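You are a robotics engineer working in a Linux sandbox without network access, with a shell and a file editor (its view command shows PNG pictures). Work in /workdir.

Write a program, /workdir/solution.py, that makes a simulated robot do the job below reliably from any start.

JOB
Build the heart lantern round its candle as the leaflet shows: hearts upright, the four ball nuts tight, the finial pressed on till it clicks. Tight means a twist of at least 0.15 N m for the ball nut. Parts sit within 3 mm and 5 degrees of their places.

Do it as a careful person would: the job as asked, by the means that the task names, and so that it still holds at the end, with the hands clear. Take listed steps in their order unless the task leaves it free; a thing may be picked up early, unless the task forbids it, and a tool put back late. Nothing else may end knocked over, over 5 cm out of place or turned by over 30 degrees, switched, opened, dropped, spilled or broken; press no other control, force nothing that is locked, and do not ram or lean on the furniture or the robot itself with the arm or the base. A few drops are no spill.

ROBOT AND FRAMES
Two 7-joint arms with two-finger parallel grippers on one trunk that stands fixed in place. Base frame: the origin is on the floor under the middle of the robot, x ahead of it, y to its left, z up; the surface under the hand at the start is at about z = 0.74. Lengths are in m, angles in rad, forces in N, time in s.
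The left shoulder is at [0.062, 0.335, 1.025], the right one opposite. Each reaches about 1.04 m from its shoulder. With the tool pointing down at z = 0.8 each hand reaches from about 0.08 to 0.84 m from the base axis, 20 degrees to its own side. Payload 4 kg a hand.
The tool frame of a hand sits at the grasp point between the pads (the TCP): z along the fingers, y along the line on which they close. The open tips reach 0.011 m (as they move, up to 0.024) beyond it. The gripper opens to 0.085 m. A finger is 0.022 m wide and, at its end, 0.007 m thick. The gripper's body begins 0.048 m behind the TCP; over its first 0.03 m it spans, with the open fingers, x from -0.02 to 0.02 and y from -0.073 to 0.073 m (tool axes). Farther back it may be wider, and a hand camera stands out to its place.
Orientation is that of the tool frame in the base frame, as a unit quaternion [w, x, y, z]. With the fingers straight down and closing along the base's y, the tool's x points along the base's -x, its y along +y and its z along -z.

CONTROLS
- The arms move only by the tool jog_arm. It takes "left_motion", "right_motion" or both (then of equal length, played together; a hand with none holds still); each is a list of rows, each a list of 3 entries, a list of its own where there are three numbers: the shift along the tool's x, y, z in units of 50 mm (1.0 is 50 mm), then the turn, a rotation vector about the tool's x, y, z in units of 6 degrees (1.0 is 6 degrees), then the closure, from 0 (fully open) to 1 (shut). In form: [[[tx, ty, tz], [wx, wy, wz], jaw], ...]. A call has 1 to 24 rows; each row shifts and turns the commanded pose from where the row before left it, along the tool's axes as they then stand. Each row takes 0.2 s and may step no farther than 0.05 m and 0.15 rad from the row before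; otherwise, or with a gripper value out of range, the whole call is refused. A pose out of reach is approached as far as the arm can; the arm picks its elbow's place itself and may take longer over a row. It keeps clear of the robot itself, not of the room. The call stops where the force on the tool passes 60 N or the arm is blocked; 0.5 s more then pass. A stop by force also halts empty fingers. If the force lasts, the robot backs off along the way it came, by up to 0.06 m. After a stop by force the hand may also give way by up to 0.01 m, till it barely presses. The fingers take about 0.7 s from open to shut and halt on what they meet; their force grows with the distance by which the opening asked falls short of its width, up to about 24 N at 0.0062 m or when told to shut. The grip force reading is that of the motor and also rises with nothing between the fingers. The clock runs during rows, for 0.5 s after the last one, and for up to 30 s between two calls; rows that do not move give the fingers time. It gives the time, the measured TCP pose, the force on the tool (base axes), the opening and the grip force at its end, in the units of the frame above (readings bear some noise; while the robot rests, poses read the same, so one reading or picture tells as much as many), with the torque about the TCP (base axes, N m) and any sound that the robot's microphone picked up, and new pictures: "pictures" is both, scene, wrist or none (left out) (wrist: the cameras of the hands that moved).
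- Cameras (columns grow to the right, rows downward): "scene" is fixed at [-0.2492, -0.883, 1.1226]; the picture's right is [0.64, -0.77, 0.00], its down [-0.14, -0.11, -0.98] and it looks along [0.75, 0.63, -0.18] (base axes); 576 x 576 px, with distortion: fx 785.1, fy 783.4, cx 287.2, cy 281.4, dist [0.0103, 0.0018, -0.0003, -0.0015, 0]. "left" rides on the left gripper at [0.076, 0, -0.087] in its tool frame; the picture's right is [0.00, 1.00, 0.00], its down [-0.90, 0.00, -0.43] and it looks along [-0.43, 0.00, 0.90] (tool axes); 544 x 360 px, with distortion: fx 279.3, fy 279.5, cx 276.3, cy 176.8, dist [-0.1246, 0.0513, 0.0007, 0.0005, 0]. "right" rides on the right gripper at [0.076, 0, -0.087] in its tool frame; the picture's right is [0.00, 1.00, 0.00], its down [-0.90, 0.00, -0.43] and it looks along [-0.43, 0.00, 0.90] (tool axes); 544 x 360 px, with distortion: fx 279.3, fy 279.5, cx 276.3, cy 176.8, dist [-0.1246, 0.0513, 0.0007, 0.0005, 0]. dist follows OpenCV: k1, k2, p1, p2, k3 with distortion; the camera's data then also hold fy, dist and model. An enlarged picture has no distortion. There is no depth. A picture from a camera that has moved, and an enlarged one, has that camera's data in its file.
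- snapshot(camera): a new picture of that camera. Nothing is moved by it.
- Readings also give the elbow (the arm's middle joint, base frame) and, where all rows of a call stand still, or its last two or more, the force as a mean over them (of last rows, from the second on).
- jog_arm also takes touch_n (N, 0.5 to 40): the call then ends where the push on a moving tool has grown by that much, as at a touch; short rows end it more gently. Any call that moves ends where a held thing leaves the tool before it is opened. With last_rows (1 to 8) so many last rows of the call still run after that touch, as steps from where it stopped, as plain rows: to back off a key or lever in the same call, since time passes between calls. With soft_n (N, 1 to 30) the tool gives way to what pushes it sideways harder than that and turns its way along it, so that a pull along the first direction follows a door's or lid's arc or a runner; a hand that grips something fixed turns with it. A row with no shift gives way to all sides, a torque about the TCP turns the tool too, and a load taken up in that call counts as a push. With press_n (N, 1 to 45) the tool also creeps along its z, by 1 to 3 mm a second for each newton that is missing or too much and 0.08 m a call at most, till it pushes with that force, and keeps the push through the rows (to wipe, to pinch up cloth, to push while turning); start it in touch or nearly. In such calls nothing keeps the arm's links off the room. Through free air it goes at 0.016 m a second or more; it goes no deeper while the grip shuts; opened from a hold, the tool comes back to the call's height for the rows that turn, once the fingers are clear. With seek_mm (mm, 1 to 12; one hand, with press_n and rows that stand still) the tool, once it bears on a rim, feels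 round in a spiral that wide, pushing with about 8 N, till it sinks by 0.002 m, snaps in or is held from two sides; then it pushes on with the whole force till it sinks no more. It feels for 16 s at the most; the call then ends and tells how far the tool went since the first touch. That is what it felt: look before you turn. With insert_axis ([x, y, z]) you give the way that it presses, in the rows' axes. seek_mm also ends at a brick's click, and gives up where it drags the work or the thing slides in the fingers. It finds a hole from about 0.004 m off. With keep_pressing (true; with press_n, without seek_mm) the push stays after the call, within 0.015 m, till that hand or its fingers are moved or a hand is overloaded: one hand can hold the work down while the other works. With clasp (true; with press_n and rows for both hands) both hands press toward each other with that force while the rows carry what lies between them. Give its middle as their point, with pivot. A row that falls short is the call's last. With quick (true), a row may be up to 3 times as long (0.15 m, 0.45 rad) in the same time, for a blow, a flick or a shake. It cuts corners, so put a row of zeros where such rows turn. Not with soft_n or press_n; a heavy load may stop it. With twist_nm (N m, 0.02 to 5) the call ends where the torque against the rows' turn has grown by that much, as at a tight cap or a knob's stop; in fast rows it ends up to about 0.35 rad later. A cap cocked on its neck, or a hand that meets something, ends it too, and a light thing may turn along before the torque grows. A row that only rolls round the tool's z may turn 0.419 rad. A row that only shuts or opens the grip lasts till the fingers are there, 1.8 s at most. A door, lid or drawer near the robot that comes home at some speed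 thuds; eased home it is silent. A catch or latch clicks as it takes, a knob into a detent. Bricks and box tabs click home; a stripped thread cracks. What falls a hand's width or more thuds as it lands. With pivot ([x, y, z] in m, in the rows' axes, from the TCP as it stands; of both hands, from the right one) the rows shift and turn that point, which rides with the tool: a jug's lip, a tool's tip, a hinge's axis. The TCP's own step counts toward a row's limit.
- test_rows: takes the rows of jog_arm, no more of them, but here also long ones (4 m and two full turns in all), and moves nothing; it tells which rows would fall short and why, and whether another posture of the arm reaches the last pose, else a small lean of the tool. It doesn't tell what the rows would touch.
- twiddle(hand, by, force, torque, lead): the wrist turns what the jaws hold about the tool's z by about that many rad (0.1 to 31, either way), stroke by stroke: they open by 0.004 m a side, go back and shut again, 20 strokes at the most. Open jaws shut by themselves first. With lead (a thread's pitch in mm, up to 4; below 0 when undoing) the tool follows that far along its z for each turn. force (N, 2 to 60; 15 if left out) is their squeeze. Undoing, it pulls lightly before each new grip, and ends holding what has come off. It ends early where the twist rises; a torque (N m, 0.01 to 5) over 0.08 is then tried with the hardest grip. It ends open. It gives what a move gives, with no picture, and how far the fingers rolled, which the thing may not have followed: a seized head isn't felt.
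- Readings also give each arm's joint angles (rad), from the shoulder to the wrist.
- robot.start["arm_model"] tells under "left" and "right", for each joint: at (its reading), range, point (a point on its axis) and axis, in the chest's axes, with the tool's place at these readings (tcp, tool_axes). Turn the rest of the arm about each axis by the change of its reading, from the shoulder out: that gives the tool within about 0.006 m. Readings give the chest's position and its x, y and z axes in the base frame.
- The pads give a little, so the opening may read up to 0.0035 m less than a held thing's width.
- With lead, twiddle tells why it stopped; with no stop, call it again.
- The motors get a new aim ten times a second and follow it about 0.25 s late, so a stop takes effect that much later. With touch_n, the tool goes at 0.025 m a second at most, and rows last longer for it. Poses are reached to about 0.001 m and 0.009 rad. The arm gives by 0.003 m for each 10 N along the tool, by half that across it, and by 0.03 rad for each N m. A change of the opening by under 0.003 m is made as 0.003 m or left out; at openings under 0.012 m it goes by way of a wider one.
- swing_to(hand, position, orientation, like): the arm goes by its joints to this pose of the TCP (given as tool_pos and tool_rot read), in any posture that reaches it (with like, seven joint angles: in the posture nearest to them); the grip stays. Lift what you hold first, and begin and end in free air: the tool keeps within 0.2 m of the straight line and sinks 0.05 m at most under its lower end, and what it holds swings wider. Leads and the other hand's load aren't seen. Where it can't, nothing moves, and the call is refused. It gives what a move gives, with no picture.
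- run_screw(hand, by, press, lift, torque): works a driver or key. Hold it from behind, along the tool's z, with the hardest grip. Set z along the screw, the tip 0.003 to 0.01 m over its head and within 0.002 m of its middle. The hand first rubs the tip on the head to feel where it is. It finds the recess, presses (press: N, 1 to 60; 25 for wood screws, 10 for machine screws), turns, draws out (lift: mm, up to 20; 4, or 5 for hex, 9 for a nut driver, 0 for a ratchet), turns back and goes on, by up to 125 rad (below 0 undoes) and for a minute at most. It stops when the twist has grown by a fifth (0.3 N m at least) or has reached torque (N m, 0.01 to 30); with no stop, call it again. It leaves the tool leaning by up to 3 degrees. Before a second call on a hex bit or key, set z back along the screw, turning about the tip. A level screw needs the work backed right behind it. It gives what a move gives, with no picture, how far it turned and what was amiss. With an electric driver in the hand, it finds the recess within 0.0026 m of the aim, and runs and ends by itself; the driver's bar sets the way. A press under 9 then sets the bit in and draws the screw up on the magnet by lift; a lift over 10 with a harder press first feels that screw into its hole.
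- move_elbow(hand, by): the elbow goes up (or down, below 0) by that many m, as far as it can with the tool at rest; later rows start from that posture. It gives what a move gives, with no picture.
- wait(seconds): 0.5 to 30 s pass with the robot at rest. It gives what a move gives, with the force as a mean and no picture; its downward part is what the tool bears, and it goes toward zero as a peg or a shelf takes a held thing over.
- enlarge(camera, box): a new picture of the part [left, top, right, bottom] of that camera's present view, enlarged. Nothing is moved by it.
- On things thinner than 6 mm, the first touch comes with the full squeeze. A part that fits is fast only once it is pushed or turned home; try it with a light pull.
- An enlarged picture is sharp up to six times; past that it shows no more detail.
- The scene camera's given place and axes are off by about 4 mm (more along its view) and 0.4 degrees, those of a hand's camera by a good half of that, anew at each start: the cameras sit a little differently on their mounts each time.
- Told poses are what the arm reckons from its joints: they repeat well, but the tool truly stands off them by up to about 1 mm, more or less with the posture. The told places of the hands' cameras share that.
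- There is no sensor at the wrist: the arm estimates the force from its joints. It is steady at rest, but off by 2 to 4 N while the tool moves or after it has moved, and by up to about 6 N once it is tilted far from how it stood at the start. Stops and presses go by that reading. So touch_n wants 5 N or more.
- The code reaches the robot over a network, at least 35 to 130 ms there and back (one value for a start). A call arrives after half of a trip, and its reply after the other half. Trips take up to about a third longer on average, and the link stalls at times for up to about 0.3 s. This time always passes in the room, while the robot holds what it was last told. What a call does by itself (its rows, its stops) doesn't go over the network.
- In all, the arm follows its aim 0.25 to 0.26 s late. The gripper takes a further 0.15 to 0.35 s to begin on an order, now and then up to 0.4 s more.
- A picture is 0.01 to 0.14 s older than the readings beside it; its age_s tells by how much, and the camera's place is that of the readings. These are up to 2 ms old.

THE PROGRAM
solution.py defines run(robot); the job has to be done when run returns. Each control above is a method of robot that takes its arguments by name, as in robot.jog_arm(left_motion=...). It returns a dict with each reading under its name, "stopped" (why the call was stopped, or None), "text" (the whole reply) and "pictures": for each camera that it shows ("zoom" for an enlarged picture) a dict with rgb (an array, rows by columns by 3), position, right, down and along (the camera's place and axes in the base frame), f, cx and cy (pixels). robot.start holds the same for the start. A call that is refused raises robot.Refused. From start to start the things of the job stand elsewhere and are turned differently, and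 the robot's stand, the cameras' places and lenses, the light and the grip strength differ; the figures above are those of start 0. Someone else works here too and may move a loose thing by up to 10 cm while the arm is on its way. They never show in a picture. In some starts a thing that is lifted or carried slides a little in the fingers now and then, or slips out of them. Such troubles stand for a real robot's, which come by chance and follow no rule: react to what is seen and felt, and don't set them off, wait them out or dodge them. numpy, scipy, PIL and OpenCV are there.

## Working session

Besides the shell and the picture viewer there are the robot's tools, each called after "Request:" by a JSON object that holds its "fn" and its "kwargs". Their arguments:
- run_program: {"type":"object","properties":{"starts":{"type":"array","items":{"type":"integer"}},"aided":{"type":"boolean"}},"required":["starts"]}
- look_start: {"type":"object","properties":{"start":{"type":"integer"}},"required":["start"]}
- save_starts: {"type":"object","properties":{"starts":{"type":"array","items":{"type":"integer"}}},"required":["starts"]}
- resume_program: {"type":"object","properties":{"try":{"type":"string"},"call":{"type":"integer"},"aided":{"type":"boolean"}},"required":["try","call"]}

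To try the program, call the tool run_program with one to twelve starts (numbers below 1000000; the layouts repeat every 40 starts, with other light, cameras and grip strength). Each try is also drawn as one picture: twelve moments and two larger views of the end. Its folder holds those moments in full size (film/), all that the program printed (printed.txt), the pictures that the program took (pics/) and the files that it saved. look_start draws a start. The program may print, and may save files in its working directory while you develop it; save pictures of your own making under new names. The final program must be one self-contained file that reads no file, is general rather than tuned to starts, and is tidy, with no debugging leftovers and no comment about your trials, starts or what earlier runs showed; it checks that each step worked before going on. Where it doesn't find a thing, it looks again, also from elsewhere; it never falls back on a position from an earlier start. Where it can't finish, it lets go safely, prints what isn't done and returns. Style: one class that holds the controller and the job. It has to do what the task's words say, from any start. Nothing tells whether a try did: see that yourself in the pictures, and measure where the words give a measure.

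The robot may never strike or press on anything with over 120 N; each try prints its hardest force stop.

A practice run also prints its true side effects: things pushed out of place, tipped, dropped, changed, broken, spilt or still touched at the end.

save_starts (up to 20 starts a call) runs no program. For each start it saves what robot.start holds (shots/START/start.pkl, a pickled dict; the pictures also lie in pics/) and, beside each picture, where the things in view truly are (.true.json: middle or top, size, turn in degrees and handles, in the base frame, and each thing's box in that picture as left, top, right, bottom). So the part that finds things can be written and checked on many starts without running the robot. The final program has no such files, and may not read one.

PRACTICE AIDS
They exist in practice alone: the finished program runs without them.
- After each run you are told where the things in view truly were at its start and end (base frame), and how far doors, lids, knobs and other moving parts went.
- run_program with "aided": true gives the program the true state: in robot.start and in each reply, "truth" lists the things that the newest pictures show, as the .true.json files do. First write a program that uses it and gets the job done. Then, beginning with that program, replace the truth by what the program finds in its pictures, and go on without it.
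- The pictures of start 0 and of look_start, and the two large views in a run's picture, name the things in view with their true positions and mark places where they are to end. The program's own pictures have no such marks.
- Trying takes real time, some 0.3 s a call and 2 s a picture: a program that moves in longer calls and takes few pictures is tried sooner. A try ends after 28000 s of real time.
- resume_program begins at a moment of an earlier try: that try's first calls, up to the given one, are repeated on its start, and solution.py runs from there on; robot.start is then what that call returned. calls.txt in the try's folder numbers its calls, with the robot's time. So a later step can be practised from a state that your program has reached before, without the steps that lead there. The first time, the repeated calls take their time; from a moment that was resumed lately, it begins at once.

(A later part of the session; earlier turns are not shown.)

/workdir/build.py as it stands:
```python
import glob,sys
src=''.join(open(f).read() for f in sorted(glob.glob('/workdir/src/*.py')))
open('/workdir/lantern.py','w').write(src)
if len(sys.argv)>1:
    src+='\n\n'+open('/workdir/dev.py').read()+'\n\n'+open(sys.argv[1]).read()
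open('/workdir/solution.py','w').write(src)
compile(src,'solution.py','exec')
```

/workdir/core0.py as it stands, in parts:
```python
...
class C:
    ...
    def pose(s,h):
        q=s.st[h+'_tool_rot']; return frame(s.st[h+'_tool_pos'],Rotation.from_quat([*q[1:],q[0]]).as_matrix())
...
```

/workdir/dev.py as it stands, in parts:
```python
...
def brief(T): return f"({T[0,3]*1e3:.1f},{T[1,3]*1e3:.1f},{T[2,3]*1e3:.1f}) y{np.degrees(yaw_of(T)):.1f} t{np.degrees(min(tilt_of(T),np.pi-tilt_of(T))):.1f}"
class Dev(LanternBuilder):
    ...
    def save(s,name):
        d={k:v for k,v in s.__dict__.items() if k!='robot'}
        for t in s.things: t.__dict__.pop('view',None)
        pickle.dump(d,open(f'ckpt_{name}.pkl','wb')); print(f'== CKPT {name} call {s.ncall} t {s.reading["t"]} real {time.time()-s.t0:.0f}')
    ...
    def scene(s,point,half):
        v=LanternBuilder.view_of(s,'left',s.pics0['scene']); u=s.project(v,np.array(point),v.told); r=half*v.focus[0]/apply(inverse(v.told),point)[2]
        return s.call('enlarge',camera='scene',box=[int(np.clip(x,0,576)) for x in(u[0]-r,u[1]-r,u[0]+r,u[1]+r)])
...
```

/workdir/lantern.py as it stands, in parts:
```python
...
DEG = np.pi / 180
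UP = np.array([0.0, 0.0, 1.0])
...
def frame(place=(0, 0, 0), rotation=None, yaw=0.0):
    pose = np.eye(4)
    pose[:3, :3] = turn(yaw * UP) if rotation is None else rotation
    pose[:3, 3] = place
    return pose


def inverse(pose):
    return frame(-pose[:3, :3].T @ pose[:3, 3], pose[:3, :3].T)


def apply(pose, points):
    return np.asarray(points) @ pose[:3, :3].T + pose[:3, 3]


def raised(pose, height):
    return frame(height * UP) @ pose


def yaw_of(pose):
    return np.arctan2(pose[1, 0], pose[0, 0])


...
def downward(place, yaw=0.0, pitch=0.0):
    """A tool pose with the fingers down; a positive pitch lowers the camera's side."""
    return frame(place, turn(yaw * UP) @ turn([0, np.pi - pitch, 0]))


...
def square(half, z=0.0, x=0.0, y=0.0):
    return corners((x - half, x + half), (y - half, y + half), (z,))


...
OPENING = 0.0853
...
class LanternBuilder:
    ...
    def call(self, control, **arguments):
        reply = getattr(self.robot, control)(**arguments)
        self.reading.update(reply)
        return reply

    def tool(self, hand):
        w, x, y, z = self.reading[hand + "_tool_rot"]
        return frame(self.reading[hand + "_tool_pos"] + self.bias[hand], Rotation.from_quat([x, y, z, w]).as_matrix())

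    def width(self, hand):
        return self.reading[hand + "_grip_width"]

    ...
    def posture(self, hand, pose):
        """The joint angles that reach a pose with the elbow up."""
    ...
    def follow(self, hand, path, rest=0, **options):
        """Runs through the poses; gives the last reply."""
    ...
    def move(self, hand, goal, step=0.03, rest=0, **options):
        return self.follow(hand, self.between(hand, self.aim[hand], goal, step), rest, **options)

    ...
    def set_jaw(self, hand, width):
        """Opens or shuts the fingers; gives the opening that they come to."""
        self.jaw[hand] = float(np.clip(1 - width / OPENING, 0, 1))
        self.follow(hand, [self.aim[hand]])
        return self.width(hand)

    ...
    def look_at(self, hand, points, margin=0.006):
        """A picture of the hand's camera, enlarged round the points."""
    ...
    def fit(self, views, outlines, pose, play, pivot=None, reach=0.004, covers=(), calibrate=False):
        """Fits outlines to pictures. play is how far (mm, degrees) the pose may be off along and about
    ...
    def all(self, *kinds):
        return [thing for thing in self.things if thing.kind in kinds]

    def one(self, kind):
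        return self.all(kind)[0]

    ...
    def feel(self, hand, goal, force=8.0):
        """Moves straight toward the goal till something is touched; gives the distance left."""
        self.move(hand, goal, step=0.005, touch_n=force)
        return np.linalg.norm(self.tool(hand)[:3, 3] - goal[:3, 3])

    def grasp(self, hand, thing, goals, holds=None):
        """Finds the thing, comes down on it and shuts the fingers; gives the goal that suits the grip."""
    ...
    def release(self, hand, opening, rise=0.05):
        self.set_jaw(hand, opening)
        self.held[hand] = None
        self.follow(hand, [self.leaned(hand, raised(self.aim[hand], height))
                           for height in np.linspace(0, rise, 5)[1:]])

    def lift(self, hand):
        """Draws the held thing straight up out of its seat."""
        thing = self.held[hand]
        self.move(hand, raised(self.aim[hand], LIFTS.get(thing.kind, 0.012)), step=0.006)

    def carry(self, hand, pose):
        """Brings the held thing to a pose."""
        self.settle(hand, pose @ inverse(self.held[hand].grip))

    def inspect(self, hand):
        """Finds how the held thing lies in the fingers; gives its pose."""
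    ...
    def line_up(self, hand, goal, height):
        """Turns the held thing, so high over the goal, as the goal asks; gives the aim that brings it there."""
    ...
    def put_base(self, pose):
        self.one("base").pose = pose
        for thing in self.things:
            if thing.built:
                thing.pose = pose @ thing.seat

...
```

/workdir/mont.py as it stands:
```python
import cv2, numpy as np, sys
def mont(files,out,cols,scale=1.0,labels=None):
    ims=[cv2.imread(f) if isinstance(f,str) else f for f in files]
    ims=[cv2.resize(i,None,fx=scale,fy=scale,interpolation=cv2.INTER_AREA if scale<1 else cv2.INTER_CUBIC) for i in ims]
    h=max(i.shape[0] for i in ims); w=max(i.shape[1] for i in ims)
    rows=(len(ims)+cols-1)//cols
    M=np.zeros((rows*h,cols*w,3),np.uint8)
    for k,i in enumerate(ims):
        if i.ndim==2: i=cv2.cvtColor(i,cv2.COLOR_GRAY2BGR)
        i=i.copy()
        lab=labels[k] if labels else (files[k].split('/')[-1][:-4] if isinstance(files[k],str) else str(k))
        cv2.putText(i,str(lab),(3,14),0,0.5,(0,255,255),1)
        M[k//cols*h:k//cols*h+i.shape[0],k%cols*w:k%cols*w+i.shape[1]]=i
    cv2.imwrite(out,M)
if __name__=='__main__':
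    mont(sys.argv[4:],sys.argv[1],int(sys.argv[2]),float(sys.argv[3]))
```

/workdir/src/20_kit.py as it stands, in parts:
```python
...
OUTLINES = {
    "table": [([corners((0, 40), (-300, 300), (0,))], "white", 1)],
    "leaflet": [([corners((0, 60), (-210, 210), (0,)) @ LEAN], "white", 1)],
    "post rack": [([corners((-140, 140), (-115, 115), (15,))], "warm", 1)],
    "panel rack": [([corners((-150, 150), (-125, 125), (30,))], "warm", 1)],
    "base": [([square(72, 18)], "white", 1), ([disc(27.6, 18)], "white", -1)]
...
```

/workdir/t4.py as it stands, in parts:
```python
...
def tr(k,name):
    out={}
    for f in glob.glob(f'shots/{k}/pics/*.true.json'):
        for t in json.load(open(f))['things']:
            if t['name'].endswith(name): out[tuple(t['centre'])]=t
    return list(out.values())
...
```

View /workdir/v/a.png

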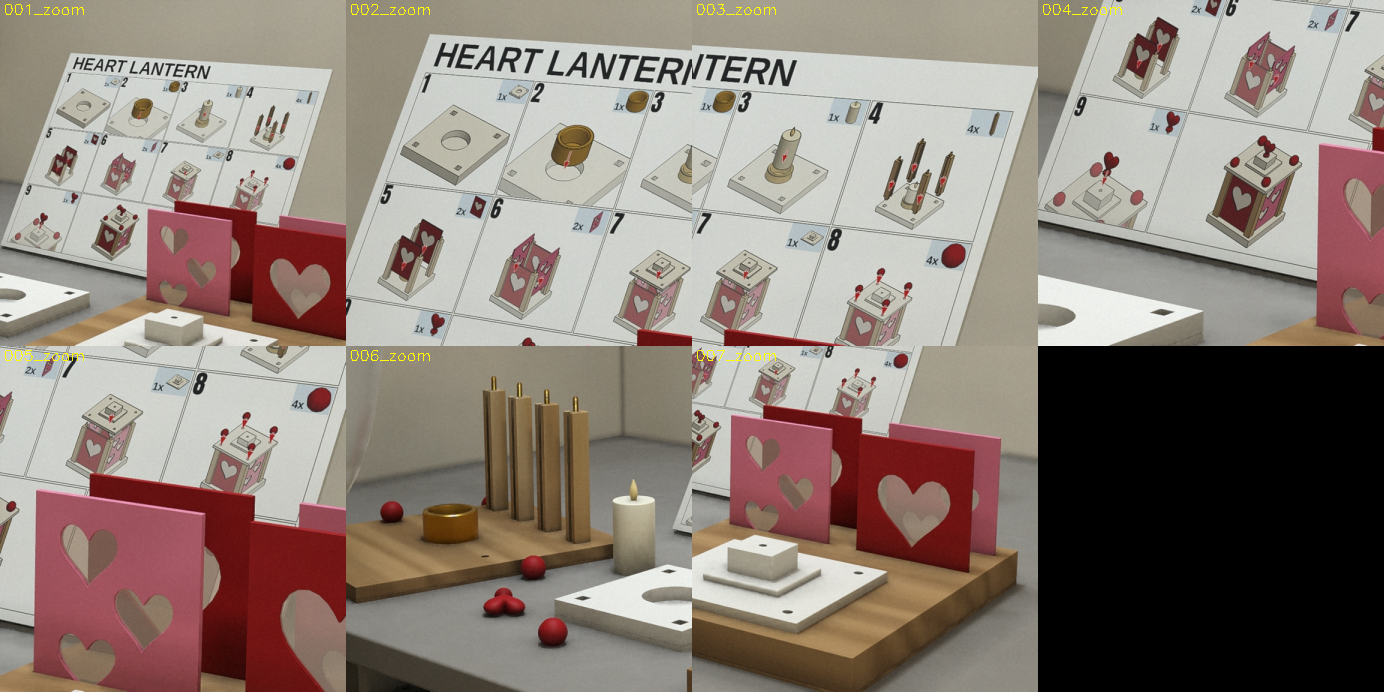

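```bash
cd /workdir && tail -8 runs/016_start1/calls.txt | cut -c1-200; cat > x_b.py <<'EOF'
def tru(s,r):
    out=[]
    for t in r.get('truth',[]):
        if ('nut' in t['name'] and t['centre'][2]>.85) or 'roof' in t['name']: out.append((t['name'][-4:],t['centre'],t['yaw'],t['tilt']))
    return out
def run(robot):
    s=Dev(robot,'016_start1/nut'); s.verbose=True
    h='left'
    for k in range(4):
        r=s.call('twiddle',hand=h,by=20,force=15,torque=0.06,lead=1.0); print(tru(s,s.call('snapshot',camera=h)))
        if r['stopped']: break
    s.aim[h]=s.tool(h); s.jaw[h]=1-s.width(h)/OPENING
    s.save('seated')
    s.move(h,s.aim[h]@frame(yaw=-1.5),rest=1)
    s.call('move_elbow',hand=h,by=0.2)
    s.set_jaw(h,0)
    print(tru(s,s.call('snapshot',camera=h)))
    s.follow(h,[s.aim[h]],rest=10,press_n=15)
    print(tru(s,s.call('snapshot',camera=h)))
    for k in range(8):
        s.follow(h,[s.aim[h]@frame(yaw=.05),s.aim[h]@frame(yaw=.1)],press_n=15)
        print(tru(s,s.call('snapshot',camera=h)))
EOF
python3 build.py x_b.py
```

```text
377 518.5 s jog_arm
378 518.6 s enlarge
379 580.3 s twiddle
380 580.5 s enlarge
381 652.3 s twiddle
382 652.5 s enlarge
383 693.3 s twiddle
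384 693.4 s enlarge
```

Request:
{"fn": "resume_program", "kwargs": {"try": "016_start1", "call": 378, "aided": true}}

```text
start 1: the program ran to its end; ended at 737 s after 28 calls; force stops 0; side effects: lantern roof is still touched; lantern nut is still touched; picture: runs/017_start1/film.png
truly, at the start (base frame, m): lantern base middle [0.563, -0.055, 0.749], turned -108.0 degrees; corner post middle [0.651, 0.381, 0.821], turned -91.0 degrees; red heart panel middle [0.679, -0.27, 0.807], turned -93.0 degrees; corner post middle [0.65, 0.323, 0.821], turned -91.0 degrees; pink heart panel middle [0.672, -0.398, 0.807], turned -93.0 degrees; corner post middle [0.648, 0.265, 0.821], turned -91.0 degrees; red heart panel middle [0.617, -0.395, 0.807], turned -93.0 degrees; corner post middle [0.647, 0.207, 0.821], turned -91.0 degrees; pink heart panel middle [0.624, -0.268, 0.807], turned -93.0 degrees; gold candle cup middle [0.554, 0.296, 0.769], turned -91.0 degrees; battery pillar candle middle [0.556, 0.376, 0.799], turned -91.0 degrees; lantern roof middle [0.489, -0.325, 0.787], turned -93.0 degrees; ball nut middle [0.377, 0.24, 0.751], turned 86.0 degrees; ball nut middle [0.657, 0.459, 0.751], turned -107.0 degrees; ball nut middle [0.441, -0.03, 0.751], turned 80.0 degrees; ball nut middle [0.382, 0.05, 0.751], turned 29.0 degrees
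truly, at the end (base frame, m): lantern base middle [0.498, -0.016, 0.749], turned -93.0 degrees; corner post middle [0.447, 0.041, 0.825], turned 87.0 degrees; red heart panel middle [0.444, -0.014, 0.822], turned -93.0 degrees; corner post middle [0.557, 0.034, 0.825], turned -4.0 degrees; pink heart panel middle [0.501, 0.038, 0.822], turned 176.0 degrees; corner post middle [0.55, -0.076, 0.825], turned -93.0 degrees; red heart panel middle [0.554, -0.021, 0.822], turned 86.0 degrees; corner post middle [0.44, -0.069, 0.824], turned 172.0 degrees; pink heart panel middle [0.495, -0.073, 0.822], turned -4.0 degrees; gold candle cup middle [0.498, -0.017, 0.759], turned -94.0 degrees; battery pillar candle middle [0.497, -0.016, 0.793], turned -125.0 degrees; lantern roof middle [0.498, -0.019, 0.905], turned -95.0 degrees; ball nut middle [0.44, -0.069, 0.907], turned 101.0 degrees; ball nut middle [0.657, 0.459, 0.751], turned -107.0 degrees; ball nut middle [0.464, 0.309, 0.766], turned 110.0 degrees; ball nut middle [0.484, 0.239, 0.766], turned 59.0 degrees
 t1.5 F [2.3, 0.3, 0.8] Mz -0.08 w35.3 q-0.5,1.0 {'by': 20, 'force': 15, 'torque': 0.06, 'lead': 1.0} the twist at the wrist rose to the torque asked for {'fingers rolled': 8.011, 'strokes': 5}
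[('roof', [0.491, -0.01, 0.905], -90.0, 0), (' nut', [0.436, -0.065, 0.907], 108.0, 0)]
== CKPT seated call 384 t 718.8 real 976
  #385 t722 l  (435.9,-63.4,924.5) y-28.8 t1.7 F [1.5, 1.9, -1.7] Mz -0.11 w35.3 q-0.1,-0.3   
  #386 t723 l move_elbow (435.9,-63.3,924.3) y-28.8 t1.7 F [1.5, 1.7, -2.0] Mz -0.11 w35.3 q-0.1,-0.3 {'by': 0.2}  
  #387 t724 l  (435.9,-63.5,924.4) y-28.8 t1.7 F [0.9, 1.0, -1.2] Mz -0.11 w23.5 q-0.1,-0.3   
[('roof', [0.491, -0.01, 0.905], -90.0, 0), (' nut', [0.436, -0.065, 0.907], 108.0, 0)]
  #389 t728 l  (436.6,-64.4,920.6) y-28.8 t1.9 F [-1.6, 2.2, 13.8] Mz -0.04 w23.5 q-0.1,-0.3 {'press_n': 15}  
[('roof', [0.491, -0.01, 0.905], -89.0, 0), (' nut', [0.437, -0.066, 0.907], 108.0, 0)]
  #391 t729 l  (436.4,-64.0,920.4) y-34.1 t1.6 F [-2.0, 2.3, 12.6] Mz 0.24 w23.5 q-0.1,-0.3 {'press_n': 15}  
[('roof', [0.492, -0.011, 0.905], -91.0, 0), (' nut', [0.437, -0.065, 0.907], 106.0, 0)]
  #393 t730 l  (436.1,-63.9,920.6) y-39.8 t1.5 F [-3.7, 4.9, 17.9] Mz 0.29 w23.3 q-0.1,-0.2 {'press_n': 15}  
[('roof', [0.492, -0.012, 0.905], -91.0, 0), (' nut', [0.437, -0.065, 0.907], 106.0, 0)]
  #395 t731 l  (435.4,-63.4,920.6) y-45.3 t1.8 F [-2.8, 3.9, 14.9] Mz 0.3 w23.5 q-0.2,-0.1 {'press_n': 15}  
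[('roof', [0.493, -0.012, 0.905], -91.0, 0), (' nut', [0.437, -0.065, 0.907], 105.0, 0)]
  #397 t732 l  (435.1,-63.5,920.6) y-51.1 t1.5 F [-4.9, 5.8, 16.2] Mz 0.39 w23.5 q-0.2,0.0 {'press_n': 15}  
[('roof', [0.493, -0.013, 0.905], -91.0, 0), (' nut', [0.437, -0.066, 0.907], 105.0, 0)]
  #399 t733 l  (434.8,-62.8,920.5) y-56.8 t1.2 F [-4.9, 6.0, 17.2] Mz 0.17 w23.5 q-0.2,0.1 {'press_n': 15}  
[('roof', [0.493, -0.013, 0.906], -91.0, 1), (' nut', [0.437, -0.067, 0.907], 105.0, 1)]
  #401 t735 l  (435.8,-63.0,920.5) y-62.6 t1.5 F [-1.7, 4.3, 14.4] Mz 0.16 w23.3 q-0.2,0.2 {'press_n': 15}  
[('roof', [0.495, -0.015, 0.906], -91.0, 1), (' nut', [0.439, -0.068, 0.907], 105.0, 1)]
  #403 t736 l  (436.3,-62.2,920.6) y-68.2 t1.4 F [-3.3, 5.2, 15.6] Mz 0.26 w23.5 q-0.3,0.3 {'press_n': 15}  
[('roof', [0.495, -0.015, 0.906], -91.0, 1), (' nut', [0.439, -0.069, 0.907], 105.0, 1)]
  #405 t737 l  (437.4,-62.4,920.4) y-73.7 t1.7 F [0.4, 4.3, 13.8] Mz 0.29 w23.5 q-0.3,0.3 {'press_n': 15}  
[('roof', [0.498, -0.019, 0.905], -95.0, 0), (' nut', [0.44, -0.069, 0.907], 101.0, 0)]
```

```bash
cd /workdir; head -12 runs/017_start1/printed.txt | cut -c1-300; ls -l --time-style=full-iso runs/017_start1 runs/016_start1 | awk '{print $7,$9}' | cut -c1-8,19-; ls -l --time-style=full-iso runs/008*/film.png runs/008*/solution.py runs/008*/survey.pkl| awk '{print $7,$9}'| cut -c1-8,19-; nproc; uptime
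```

```text
  #379 t593 l twiddle (437.2,-63.6,927.2) y115.5 t0.8 F [0.2, 0.8, -2.1] Mz -0.05 w35.3 q-1.0,3.0 {'by': 20, 'force': 15, 'torque': 0.06, 'lead': 1.0}  {'fingers rolled': 16.057, 'strokes': 6}
[('roof', [0.492, -0.011, 0.905], -89.0, 0), (' nut', [0.437, -0.065, 0.91], -142.0, 0)]
  #381 t661 l twiddle (436.4,-63.1,926.0) y125.8 t1.4 F [-1.7, 1.0, -1.1] Mz 0.0 w35.3 q-0.9,2.8 {'by': 20, 'force': 15, 'torque': 0.06, 'lead': 1.0}  {'fingers rolled': 12.392, 'strokes': 5}
[('roof', [0.492, -0.01, 0.905], -90.0, 0), (' nut', [0.437, -0.065, 0.908], -130.0, 0)]
  #383 t719 l twiddle (436.1,-63.2,924.3) y-114.6 t1.5 F [2.3, 0.3, 0.8] Mz -0.08 w35.3 q-0.5,1.0 {'by': 20, 'force': 15, 'torque': 0.06, 'lead': 1.0} the twist at the wrist rose to the torque asked for {'fingers rolled': 8.011, 'strokes': 5}
[('roof', [0.491, -0.01, 0.905], -90.0, 0), (' nut', [0.436, -0.065, 0.907], 108.0, 0)]
== CKPT seated call 384 t 718.8 real 976
  #385 t722 l  (435.9,-63.4,924.5) y-28.8 t1.7 F [1.5, 1.9, -1.7] Mz -0.11 w35.3 q-0.1,-0.3   
  #386 t723 l move_elbow (435.9,-63.3,924.3) y-28.8 t1.7 F [1.5, 1.7, -2.0] Mz -0.11 w35.3 q-0.1,-0.3 {'by': 0.2}  
  #387 t724 l  (435.9,-63.5,924.4) y-28.8 t1.7 F [0.9, 1.0, -1.2] Mz -0.11 w23.5 q-0.1,-0.3   
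[('roof', [0.491, -0.01, 0.905], -90.0, 0), (' nut', [0.436, -0.065, 0.907], 108.0, 0)]
  #389 t728 l  (436.6,-64.4,920.6) y-28.8 t1.9 F [-1.6, 2.2, 13.8] Mz -0.04 w23.5 q-0.1,-0.3 {'press_n': 15}  
 
 
00:00:00 calls.txt
17:37:43 ckpt_nut.pkl
17:51:03 film
00:00:00 film.png
17:36:57 fit067_spot.jpg
17:37:25 fit068_run.jpg
17:37:26 fit069_run.jpg
17:37:26 fit070_run.jpg
17:37:27 fit071_run.jpg
17:37:28 fit072_inspect.jpg
17:37:28 fits.pkl
17:50:32 pics
17:50:31 printed.txt
17:29:05 solution.py
 
 
 
00:00:00 calls.txt
18:13:45 ckpt_seated.pkl
18:18:36 film
00:00:00 film.png
18:16:05 pics
18:16:05 printed.txt
17:56:33 solution.py
00:00:00 runs/008_start11/film.png
15:33:58 runs/008_start11/solution.py
15:35:02 runs/008_start11/survey.pkl
00:00:00 runs/008_start13/film.png
15:33:41 runs/008_start13/solution.py
15:34:31 runs/008_start13/survey.pkl
00:00:00 runs/008_start16/film.png
15:33:58 runs/008_start16/solution.py
15:34:50 runs/008_start16/survey.pkl
00:00:00 runs/008_start19/film.png
15:33:40 runs/008_start19/solution.py
15:34:30 runs/008_start19/survey.pkl
00:00:00 runs/008_start2/film.png
15:33:39 runs/008_start2/solution.py
15:34:28 runs/008_start2/survey.pkl
00:00:00 runs/008_start6/film.png
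15:33:41 runs/008_start6/solution.py
15:34:36 runs/008_start6/survey.pkl
00:00:00 runs/008_start9/film.png
15:33:59 runs/008_start9/solution.py
15:34:47 runs/008_start9/survey.pkl
2
 18:23:46 up  4:26,  0 users,  load average: 0.00, 0.00, 0.00
```

```bash
cd /workdir
python3 - <<'EOF'
from t4 import *
for k in range(20):
    N=tr(k,'nut'); F=tr(k,'finial'); B=tr(k,'base')
    print(k,[(t['centre'],t['tilt']) for t in N],'FIN',[(t['centre'],t['yaw'],t['tilt']) for t in F],'B',[(t['centre'][:2]) for t in B])
print(tr(0,'nut')[0],tr(0,'roof')[0]); print([t for t in tr(9,'nut') if t['tilt']>10]); print([tr(k,'finial') for k in range(20) if tr(k,'finial')][0])
EOF
```

```text
0 [([0.668, 0.399, 0.766], 0), ([0.533, 0.002, 0.751], 0), ([0.654, 0.163, 0.751], 0), ([0.8, 0.398, 0.751], 0)] FIN [] B [[0.653, -0.019]]
1 [([0.377, 0.24, 0.751], 0), ([0.657, 0.459, 0.751], 0), ([0.441, -0.03, 0.751], 0), ([0.382, 0.05, 0.751], 0)] FIN [] B [[0.563, -0.055]]
2 [([0.613, 0.473, 0.751], 0), ([0.696, 0.078, 0.751], 0), ([0.554, 0.373, 0.766], 0), ([0.365, 0.171, 0.751], 0)] FIN [] B [[0.515, -0.033]]
3 [([0.46, 0.481, 0.766], 0), ([0.44, 0.085, 0.751], 0), ([0.421, 0.21, 0.751], 0), ([0.522, 0.111, 0.751], 0)] FIN [] B [[0.636, 0.016]]
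4 [([0.45, 0.423, 0.751], 0), ([0.377, 0.381, 0.751], 0), ([0.492, 0.104, 0.751], 0), ([0.421, 0.003, 0.751], 0)] FIN [] B [[0.559, -0.103]]
5 [([0.65, 0.465, 0.751], 0), ([0.42, 0.196, 0.751], 0), ([0.424, 0.442, 0.751], 0), ([0.424, 0.334, 0.751], 0)] FIN [] B [[0.589, -0.041]]
6 [([0.383, 0.436, 0.751], 0), ([0.639, 0.487, 0.751], 0), ([0.37, 0.164, 0.751], 0), ([0.494, 0.399, 0.766], 0)] FIN [] B [[0.51, 0.057]]
7 [([0.56, 0.509, 0.751], 0), ([0.494, 0.376, 0.766], 0), ([0.577, 0.436, 0.766], 0), ([0.45, 0.305, 0.751], 119)] FIN [] B [[0.645, 0.076]]
8 [([0.503, 0.105, 0.751], 0), ([0.487, 0.299, 0.766], 0), ([0.6, 0.092, 0.751], 0), ([0.402, 0.415, 0.751], 0)] FIN [] B [[0.502, -0.105]]
9 [([0.727, 0.12, 0.751], 126), ([0.579, 0.346, 0.751], 0), ([0.671, 0.059, 0.751], 0), ([0.386, 0.179, 0.751], 0)] FIN [] B [[0.551, -0.117]]
10 [([0.512, 0.03, 0.751], 0), ([0.746, 0.112, 0.751], 0), ([0.806, 0.354, 0.751], 0), ([0.505, 0.429, 0.751], 125)] FIN [] B [[0.67, -0.092]]
11 [([0.642, 0.415, 0.751], 0), ([0.809, 0.191, 0.751], 0), ([0.668, 0.388, 0.75], 164), ([0.499, 0.051, 0.751], 0)] FIN [] B [[0.57, -0.121]]
12 [([0.563, 0.46, 0.751], 0), ([0.455, 0.264, 0.766], 0), ([0.695, 0.437, 0.751], 0), ([0.47, 0.126, 0.751], 0)] FIN [] B [[0.588, -0.039]]
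13 [([0.707, 0.227, 0.766], 0), ([0.681, 0.404, 0.751], 0), ([0.528, -0.12, 0.751], 0), ([0.807, 0.161, 0.751], 0)] FIN [] B [[0.695, -0.097]]
14 [([0.664, 0.163, 0.751], 0), ([0.542, 0.501, 0.751], 0), ([0.481, 0.465, 0.751], 0), ([0.46, 0.139, 0.751], 0)] FIN [] B [[0.698, 0.018]]
15 [([0.688, 0.434, 0.751], 0), ([0.41, 0.363, 0.751], 0), ([0.687, 0.341, 0.766], 0), ([0.477, 0.096, 0.751], 0)] FIN [] B [[0.568, -0.031]]
16 [([0.471, 0.447, 0.751], 0), ([0.599, 0.308, 0.766], 0), ([0.691, 0.286, 0.766], 0), ([0.751, 0.568, 0.751], 0)] FIN [] B [[0.673, 0.062]]
17 [([0.515, 0.07, 0.751], 0), ([0.75, 0.388, 0.751], 0), ([0.468, 0.246, 0.766], 0), ([0.467, 0.394, 0.751], 0)] FIN [] B [[0.653, -0.038]]
18 [([0.37, 0.417, 0.751], 0), ([0.469, 0.458, 0.766], 0), ([0.536, 0.177, 0.751], 0), ([0.479, 0.344, 0.766], 0)] FIN [] B [[0.576, -0.009]]
19 [([0.408, 0.278, 0.751], 0), ([0.588, 0.002, 0.751], 0), ([0.435, 0.101, 0.751], 0), ([0.636, 0.37, 0.751], 0)] FIN [] B [[0.598, -0.151]]
{'name': 'ball nut', 'centre': [0.668, 0.399, 0.766], 'size': [0.024, 0.024, 0.021], 'yaw': 154.0, 'tilt': 0, 'foot_top_z': [0.755, 0.776], 'box': [282, 190, 298, 205]} {'name': 'lantern roof', 'centre': [0.59, -0.301, 0.787], 'size': [0.144, 0.144, 0.034], 'yaw': -86.0, 'tilt': 0, 'foot_top_z': [0.77, 0.804]}
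[{'name': 'ball nut', 'centre': [0.727, 0.12, 0.751], 'size': [0.024, 0.024, 0.021], 'yaw': 64.0, 'tilt': 126, 'foot_top_z': [0.731, 0.771], 'box': [225, 248, 240, 262]}]Traceback (most recent call last):
  File "<stdin>", line 5, in <module>
IndexError: list index out of range
```

```bash
cd /workdir && cat > x_b.py <<'EOF'
def tru(s,r):
    out=[]
    for t in r.get('truth',[]):
        if ('nut' in t['name'] and t['centre'][2]>.85) or 'roof' in t['name']: out.append((t['name'][-4:],t['centre'],t['yaw'],t['tilt']))
    return out
def screw(s,hand,torque,by=31):
    for _ in range(4):
        stopped=s.call("twiddle",hand=hand,by=by,force=15,torque=torque,lead=1.0)["stopped"]
        s.aim[hand],s.jaw[hand]=s.tool(hand),1-s.width(hand)/OPENING
        if stopped or by<10: break
def run(robot):
    s=Dev(robot,'017_start1/seated'); s.verbose='fit'
    h='left'; base=s.one('base'); roof=s.one('roof')
    n1=s.held[h]; n1.seat=frame([-.055,-.055,.165]); n1.built=True; roof.seat[2,3]=.148; s.put_base(base.pose)
    s.release(h,.04); s.call('move_elbow',hand=h,by=.2)
    nut=min([n for n in s.all('nut') if not n.built],key=lambda n:abs(n.pose[1,3]-.24))
    seat=frame([.055,.055,.165])
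    goals=[base.pose@seat@frame(yaw=y) for y in np.arange(12)*np.pi/6]
    goal=s.grasp(h,nut,goals); s.lift(h)
    goal=min(goals,key=lambda g:abs(s.posture(h,g@inverse(nut.grip))[6]+2.1))
    s.carry(h,raised(goal,.033))
    v=s.look_at(h,apply(roof.pose,square(80,8))); T,q=s.fit([v],OUTLINES['roof'],roof.pose,(3,3,0,0,0,2)); s.put_base(T@inverse(roof.seat))
    stud=raised(base.pose@seat,-.009)
    v=s.look_at(h,apply(stud,square(8))); T,q=s.fit([v],OUTLINES['stud'],stud,(2,2,0,0,0,0),reach=.003)
    goal=frame(T[:3,3]+.009*UP,goal[:3,:3])
    home=s.line_up(h,goal,.033); print('home',brief(home)); s.verbose=True
    s.move(h,raised(home,.011),step=.005)
    s.feel(h,raised(home,-.003),5); print('in contact',brief(s.inspect(h)))
    s.call("twiddle",hand=h,by=12,force=15,torque=.06,lead=1.0); s.aim[h],s.jaw[h]=s.tool(h),1-s.width(h)/OPENING
    nut.seat=raised(seat,.003); nut.built=True; s.put_base(base.pose)
    s.release(h,.04); s.verbose='fit'
    s.call('move_elbow',hand=h,by=.2)
    s.save('two')
    lean=[frame(yaw=-yaw_of(nut.pose))@downward([0,0,0],-np.pi/2,25*DEG)@frame([-.005,0,-.0197])]
    s.grasp(h,nut,[nut.pose],lean)
    g='right'
    s.grasp(g,n1,[n1.pose],[downward([0,0,.0185],y) for y in np.arange(24)*np.pi/12]); s.verbose=True
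    s.save('both')
    s.scene(roof.pose[:3,3]+.06*UP,.16); print(tru(s,s.call('snapshot',camera=g)))
    for tq in (.15,.2,.25,.3,.4):
        screw(s,g,tq,2); print(tru(s,s.call('snapshot',camera=g)), s.reading.get('sound'))
    s.release(g,.04); s.release(h,.04)
EOF
python3 build.py x_b.py
```

```text
(no output)
```

Request:
{"fn": "resume_program", "kwargs": {"try": "017_start1", "call": 384, "aided": true}}

```text
start 1: the program ran to its end; ended at 913 s after 51 calls; force stops 0; side effects: none; picture: runs/018_start1/film.png
truly, at the start (base frame, m): lantern base middle [0.563, -0.055, 0.749], turned -108.0 degrees; corner post middle [0.651, 0.381, 0.821], turned -91.0 degrees; red heart panel middle [0.679, -0.27, 0.807], turned -93.0 degrees; corner post middle [0.65, 0.323, 0.821], turned -91.0 degrees; pink heart panel middle [0.672, -0.398, 0.807], turned -93.0 degrees; corner post middle [0.648, 0.265, 0.821], turned -91.0 degrees; red heart panel middle [0.617, -0.395, 0.807], turned -93.0 degrees; corner post middle [0.647, 0.207, 0.821], turned -91.0 degrees; pink heart panel middle [0.624, -0.268, 0.807], turned -93.0 degrees; gold candle cup middle [0.554, 0.296, 0.769], turned -91.0 degrees; battery pillar candle middle [0.556, 0.376, 0.799], turned -91.0 degrees; lantern roof middle [0.489, -0.325, 0.787], turned -93.0 degrees; ball nut middle [0.377, 0.24, 0.751], turned 86.0 degrees; ball nut middle [0.657, 0.459, 0.751], turned -107.0 degrees; ball nut middle [0.441, -0.03, 0.751], turned 80.0 degrees; ball nut middle [0.382, 0.05, 0.751], turned 29.0 degrees
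truly, at the end (base frame, m): lantern base middle [0.492, -0.008, 0.749], turned -91.0 degrees; corner post middle [0.438, 0.048, 0.824], turned 89.0 degrees; red heart panel middle [0.437, -0.007, 0.822], turned -90.0 degrees; corner post middle [0.548, 0.046, 0.825], turned -4.0 degrees; pink heart panel middle [0.493, 0.047, 0.822], turned 179.0 degrees; corner post middle [0.547, -0.064, 0.824], turned -91.0 degrees; red heart panel middle [0.547, -0.009, 0.822], turned 90.0 degrees; corner post middle [0.437, -0.062, 0.824], turned 175.0 degrees; pink heart panel middle [0.492, -0.064, 0.822], turned -1.0 degrees; battery pillar candle middle [0.492, -0.008, 0.793], turned -122.0 degrees; lantern roof middle [0.492, -0.009, 0.905], turned -91.0 degrees; ball nut middle [0.437, -0.062, 0.907], turned 75.0 degrees; ball nut middle [0.657, 0.459, 0.751], turned -107.0 degrees; ball nut middle [0.464, 0.309, 0.766], turned 110.0 degrees; ball nut middle [0.547, 0.046, 0.911], turned -172.0 degrees; post board middle [0.549, 0.296, 0.747], turned -91.0 degrees
 -0.18 w40.3 q-0.2,0.6   
== CKPT two call 406 t 802.3 real 355
  fit78 spot #410 (546.6,45.1,908.0) y0.0 t0.0 d [-0.2  4.1  0. ] q1.00
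  fit79 spot #416 (436.1,-64.5,905.0) y0.0 t0.0 d [0.8 0.4 0. ] q1.00
== CKPT both call 419 t 823.7 real 442
[('roof', [0.491, -0.009, 0.905], -90.0, 0), (' nut', [0.437, -0.064, 0.907], 108.0, 0), (' nut', [0.547, 0.046, 0.911], -172.0, 0)]
  #422 t836 r twiddle (436.9,-64.8,922.8) y9.8 t0.2 F [2.1, 0.5, 0.9] Mz -0.04 w35.3 q-0.1,-0.5 {'by': 2, 'force': 15, 'torque': 0.15, 'lead': 1.0} the twist at the wrist rose to the torque asked for {'fingers rolled': 0.192, 'strokes': 2}
[('roof', [0.491, -0.009, 0.905], -90.0, 0), (' nut', [0.437, -0.064, 0.907], 91.0, 0), (' nut', [0.547, 0.046, 0.911], -172.0, 0)] None
  #424 t850 r twiddle (437.0,-64.7,922.6) y-17.4 t0.4 F [-0.8, 0.9, 0.8] Mz -0.03 w35.3 q0.0,-0.9 {'by': 2, 'force': 15, 'torque': 0.2, 'lead': 1.0} the twist at the wrist rose to the torque asked for {'fingers rolled': 0.349, 'strokes': 2}
[('roof', [0.491, -0.009, 0.905], -90.0, 0), (' nut', [0.437, -0.064, 0.907], 85.0, 0), (' nut', [0.547, 0.046, 0.911], -172.0, 0)] None
  #426 t860 r twiddle (434.0,-63.3,922.3) y-131.8 t0.2 F [0.5, 1.8, -0.9] Mz -0.01 w35.3 q0.5,-2.7 {'by': 2, 'force': 15, 'torque': 0.25, 'lead': 1.0}  {'fingers rolled': 2.007, 'strokes': 2}
[('roof', [0.492, -0.008, 0.905], -91.0, 0), (' nut', [0.436, -0.061, 0.907], 78.0, 0), (' nut', [0.547, 0.046, 0.911], -172.0, 0)] None
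  #428 t884 r twiddle (435.7,-61.8,921.2) y-124.9 t0.1 F [1.3, -1.2, -0.6] Mz -0.09 w35.3 q0.8,-2.4 {'by': 2, 'force': 15, 'torque': 0.3, 'lead': 1.0}  {'fingers rolled': 2.007, 'strokes': 3}
[('roof', [0.492, -0.008, 0.905], -92.0, 0), (' nut', [0.435, -0.061, 0.907], 75.0, 0), (' nut', [0.547, 0.046, 0.911], -172.0, 0)] None
  #430 t907 r twiddle (436.5,-62.4,920.8) y-118.2 t0.1 F [-0.6, -0.4, -0.9] Mz -0.12 w35.3 q0.8,-2.2 {'by': 2, 'force': 15, 'torque': 0.4, 'lead': 1.0}  {'fingers rolled': 2.007, 'strokes': 3}
[('roof', [0.492, -0.009, 0.905], -91.0, 0), (' nut', [0.437, -0.062, 0.907], 75.0, 0), (' nut', [0.547, 0.046, 0.911], -172.0, 0)] None
  #432 t909 r  (436.5,-62.4,920.9) y-118.2 t0.1 F [-0.5, -0.4, -0.9] Mz -0.12 w40.3 q0.8,-2.2   
  #433 t910 r  (436.4,-62.6,971.7) y-118.2 t0.3 F [-0.7, -0.2, -0.9] Mz -0.1 w40.3 q0.9,-2.3   
  #434 t911 l  (546.9,48.8,927.3) y89.7 t24.8 F [0.8, 1.2, -1.5] Mz -0.03 w40.3 q0.2,-1.5   
  #435 t913 l  (546.6,48.2,977.8) y89.7 t24.8 F [0.6, 2.3, -0.4] Mz -0.04 w40.3 q0.2,-1.6
```

```bash
cd /workdir; cut -c1-260 runs/018_start1/printed.txt | head -24; ls runs/018_start1/pics | grep png | tr '\n' ' '; cd runs/018_start1; python3 ../../mont.py ../../v/a.png 3 0.8 $(ls pics/*zoom.png | tail -3) film/08* film/09* film/11*
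```

```text
  fit73 spot #390 (483.6,240.0,764.0) y30.0 t0.0 d [0.7 0.1 0. ] q1.00
  fit74 run #397 (489.8,-9.2,888.0) y0.0 t0.0 d [-1.3  1.9  0. ] q0.86
  fit75 run #398 (546.1,46.1,896.0) y0.0 t0.0 d [1.3 0.2 0. ] q0.91
  fit76 inspect #399 (545.4,43.7,937.1) y120.2 t0.1 d [-0.  -0.2 -0.4] q1.00
home (546.3,46.9,924.2) y75.1 t0.2
  #400 t742 l  (546.2,47.5,934.8) y75.0 t0.2 F [1.2, 1.8, -1.3] Mz 0.13 w23.5 q0.5,-1.6   
  #401 t743 l  (546.5,46.8,929.8) y75.0 t0.2 F [0.3, 0.9, -0.5] Mz -0.13 w23.5 q0.5,-1.6 {'touch_n': 5} STOP 3: touch 
  fit77 inspect #402 (546.3,45.8,910.8) y120.2 t0.2 d [-0.  -0.1  0.4] q1.00
in contact (546.3,45.8,910.8) y120.2 t0.2
  #403 t799 l twiddle (546.1,46.4,927.9) y-71.9 t0.5 F [0.0, 1.5, -1.3] Mz -0.07 w35.3 q-0.2,0.6 {'by': 12, 'force': 15, 'torque': 0.06, 'lead': 1.0}  {'fingers rolled': 12.008, 'strokes': 5}
  #404 t800 l  (546.1,46.4,927.9) y-71.9 t0.5 F [0.2, 1.3, -1.2] Mz -0.06 w40.3 q-0.2,0.6   
  #405 t801 l  (546.3,46.7,979.0) y-72.0 t0.5 F [0.1, 1.2, 0.1] Mz -0.18 w40.3 q-0.2,0.6   
== CKPT two call 406 t 802.3 real 355
  fit78 spot #410 (546.6,45.1,908.0) y0.0 t0.0 d [-0.2  4.1  0. ] q1.00
  fit79 spot #416 (436.1,-64.5,905.0) y0.0 t0.0 d [0.8 0.4 0. ] q1.00
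== CKPT both call 419 t 823.7 real 442
[('roof', [0.491, -0.009, 0.905], -90.0, 0), (' nut', [0.437, -0.064, 0.907], 108.0, 0), (' nut', [0.547, 0.046, 0.911], -172.0, 0)]
  #422 t836 r twiddle (436.9,-64.8,922.8) y9.8 t0.2 F [2.1, 0.5, 0.9] Mz -0.04 w35.3 q-0.1,-0.5 {'by': 2, 'force': 15, 'torque': 0.15, 'lead': 1.0} the twist at the wrist rose to the torque asked for {'fingers rolled': 0.192, 'strokes': 2}
[('roof', [0.491, -0.009, 0.905], -90.0, 0), (' nut', [0.437, -0.064, 0.907], 91.0, 0), (' nut', [0.547, 0.046, 0.911], -172.0, 0)] None
  #424 t850 r twiddle (437.0,-64.7,922.6) y-17.4 t0.4 F [-0.8, 0.9, 0.8] Mz -0.03 w35.3 q0.0,-0.9 {'by': 2, 'force': 15, 'torque': 0.2, 'lead': 1.0} the twist at the wrist rose to the torque asked for {'fingers rolled': 0.349, 'strokes': 2}
[('roof', [0.491, -0.009, 0.905], -90.0, 0), (' nut', [0.437, -0.064, 0.907], 85.0, 0), (' nut', [0.547, 0.046, 0.911], -172.0, 0)] None
  #426 t860 r twiddle (434.0,-63.3,922.3) y-131.8 t0.2 F [0.5, 1.8, -0.9] Mz -0.01 w35.3 q0.5,-2.7 {'by': 2, 'force': 15, 'torque': 0.25, 'lead': 1.0}  {'fingers rolled': 2.007, 'strokes': 2}
[('roof', [0.492, -0.008, 0.905], -91.0, 0), (' nut', [0.436, -0.061, 0.907], 78.0, 0), (' nut', [0.547, 0.046, 0.911], -172.0, 0)] None
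  #428 t884 r twiddle (435.7,-61.8,921.2) y-124.9 t0.1 F [1.3, -1.2, -0.6] Mz -0.09 w35.3 q0.8,-2.4 {'by': 2, 'force': 15, 'torque': 0.3, 'lead': 1.0}  {'fingers rolled': 2.007, 'strokes': 3}
438_left.png 444_zoom.png 451_zoom.png 452_zoom.png 453_zoom.png 456_zoom.png 465_zoom.png 471_zoom.png 475_zoom.png 476_right.png 478_right.png 481_right.png 483_right.png 485_right.png 488_right.png 
```

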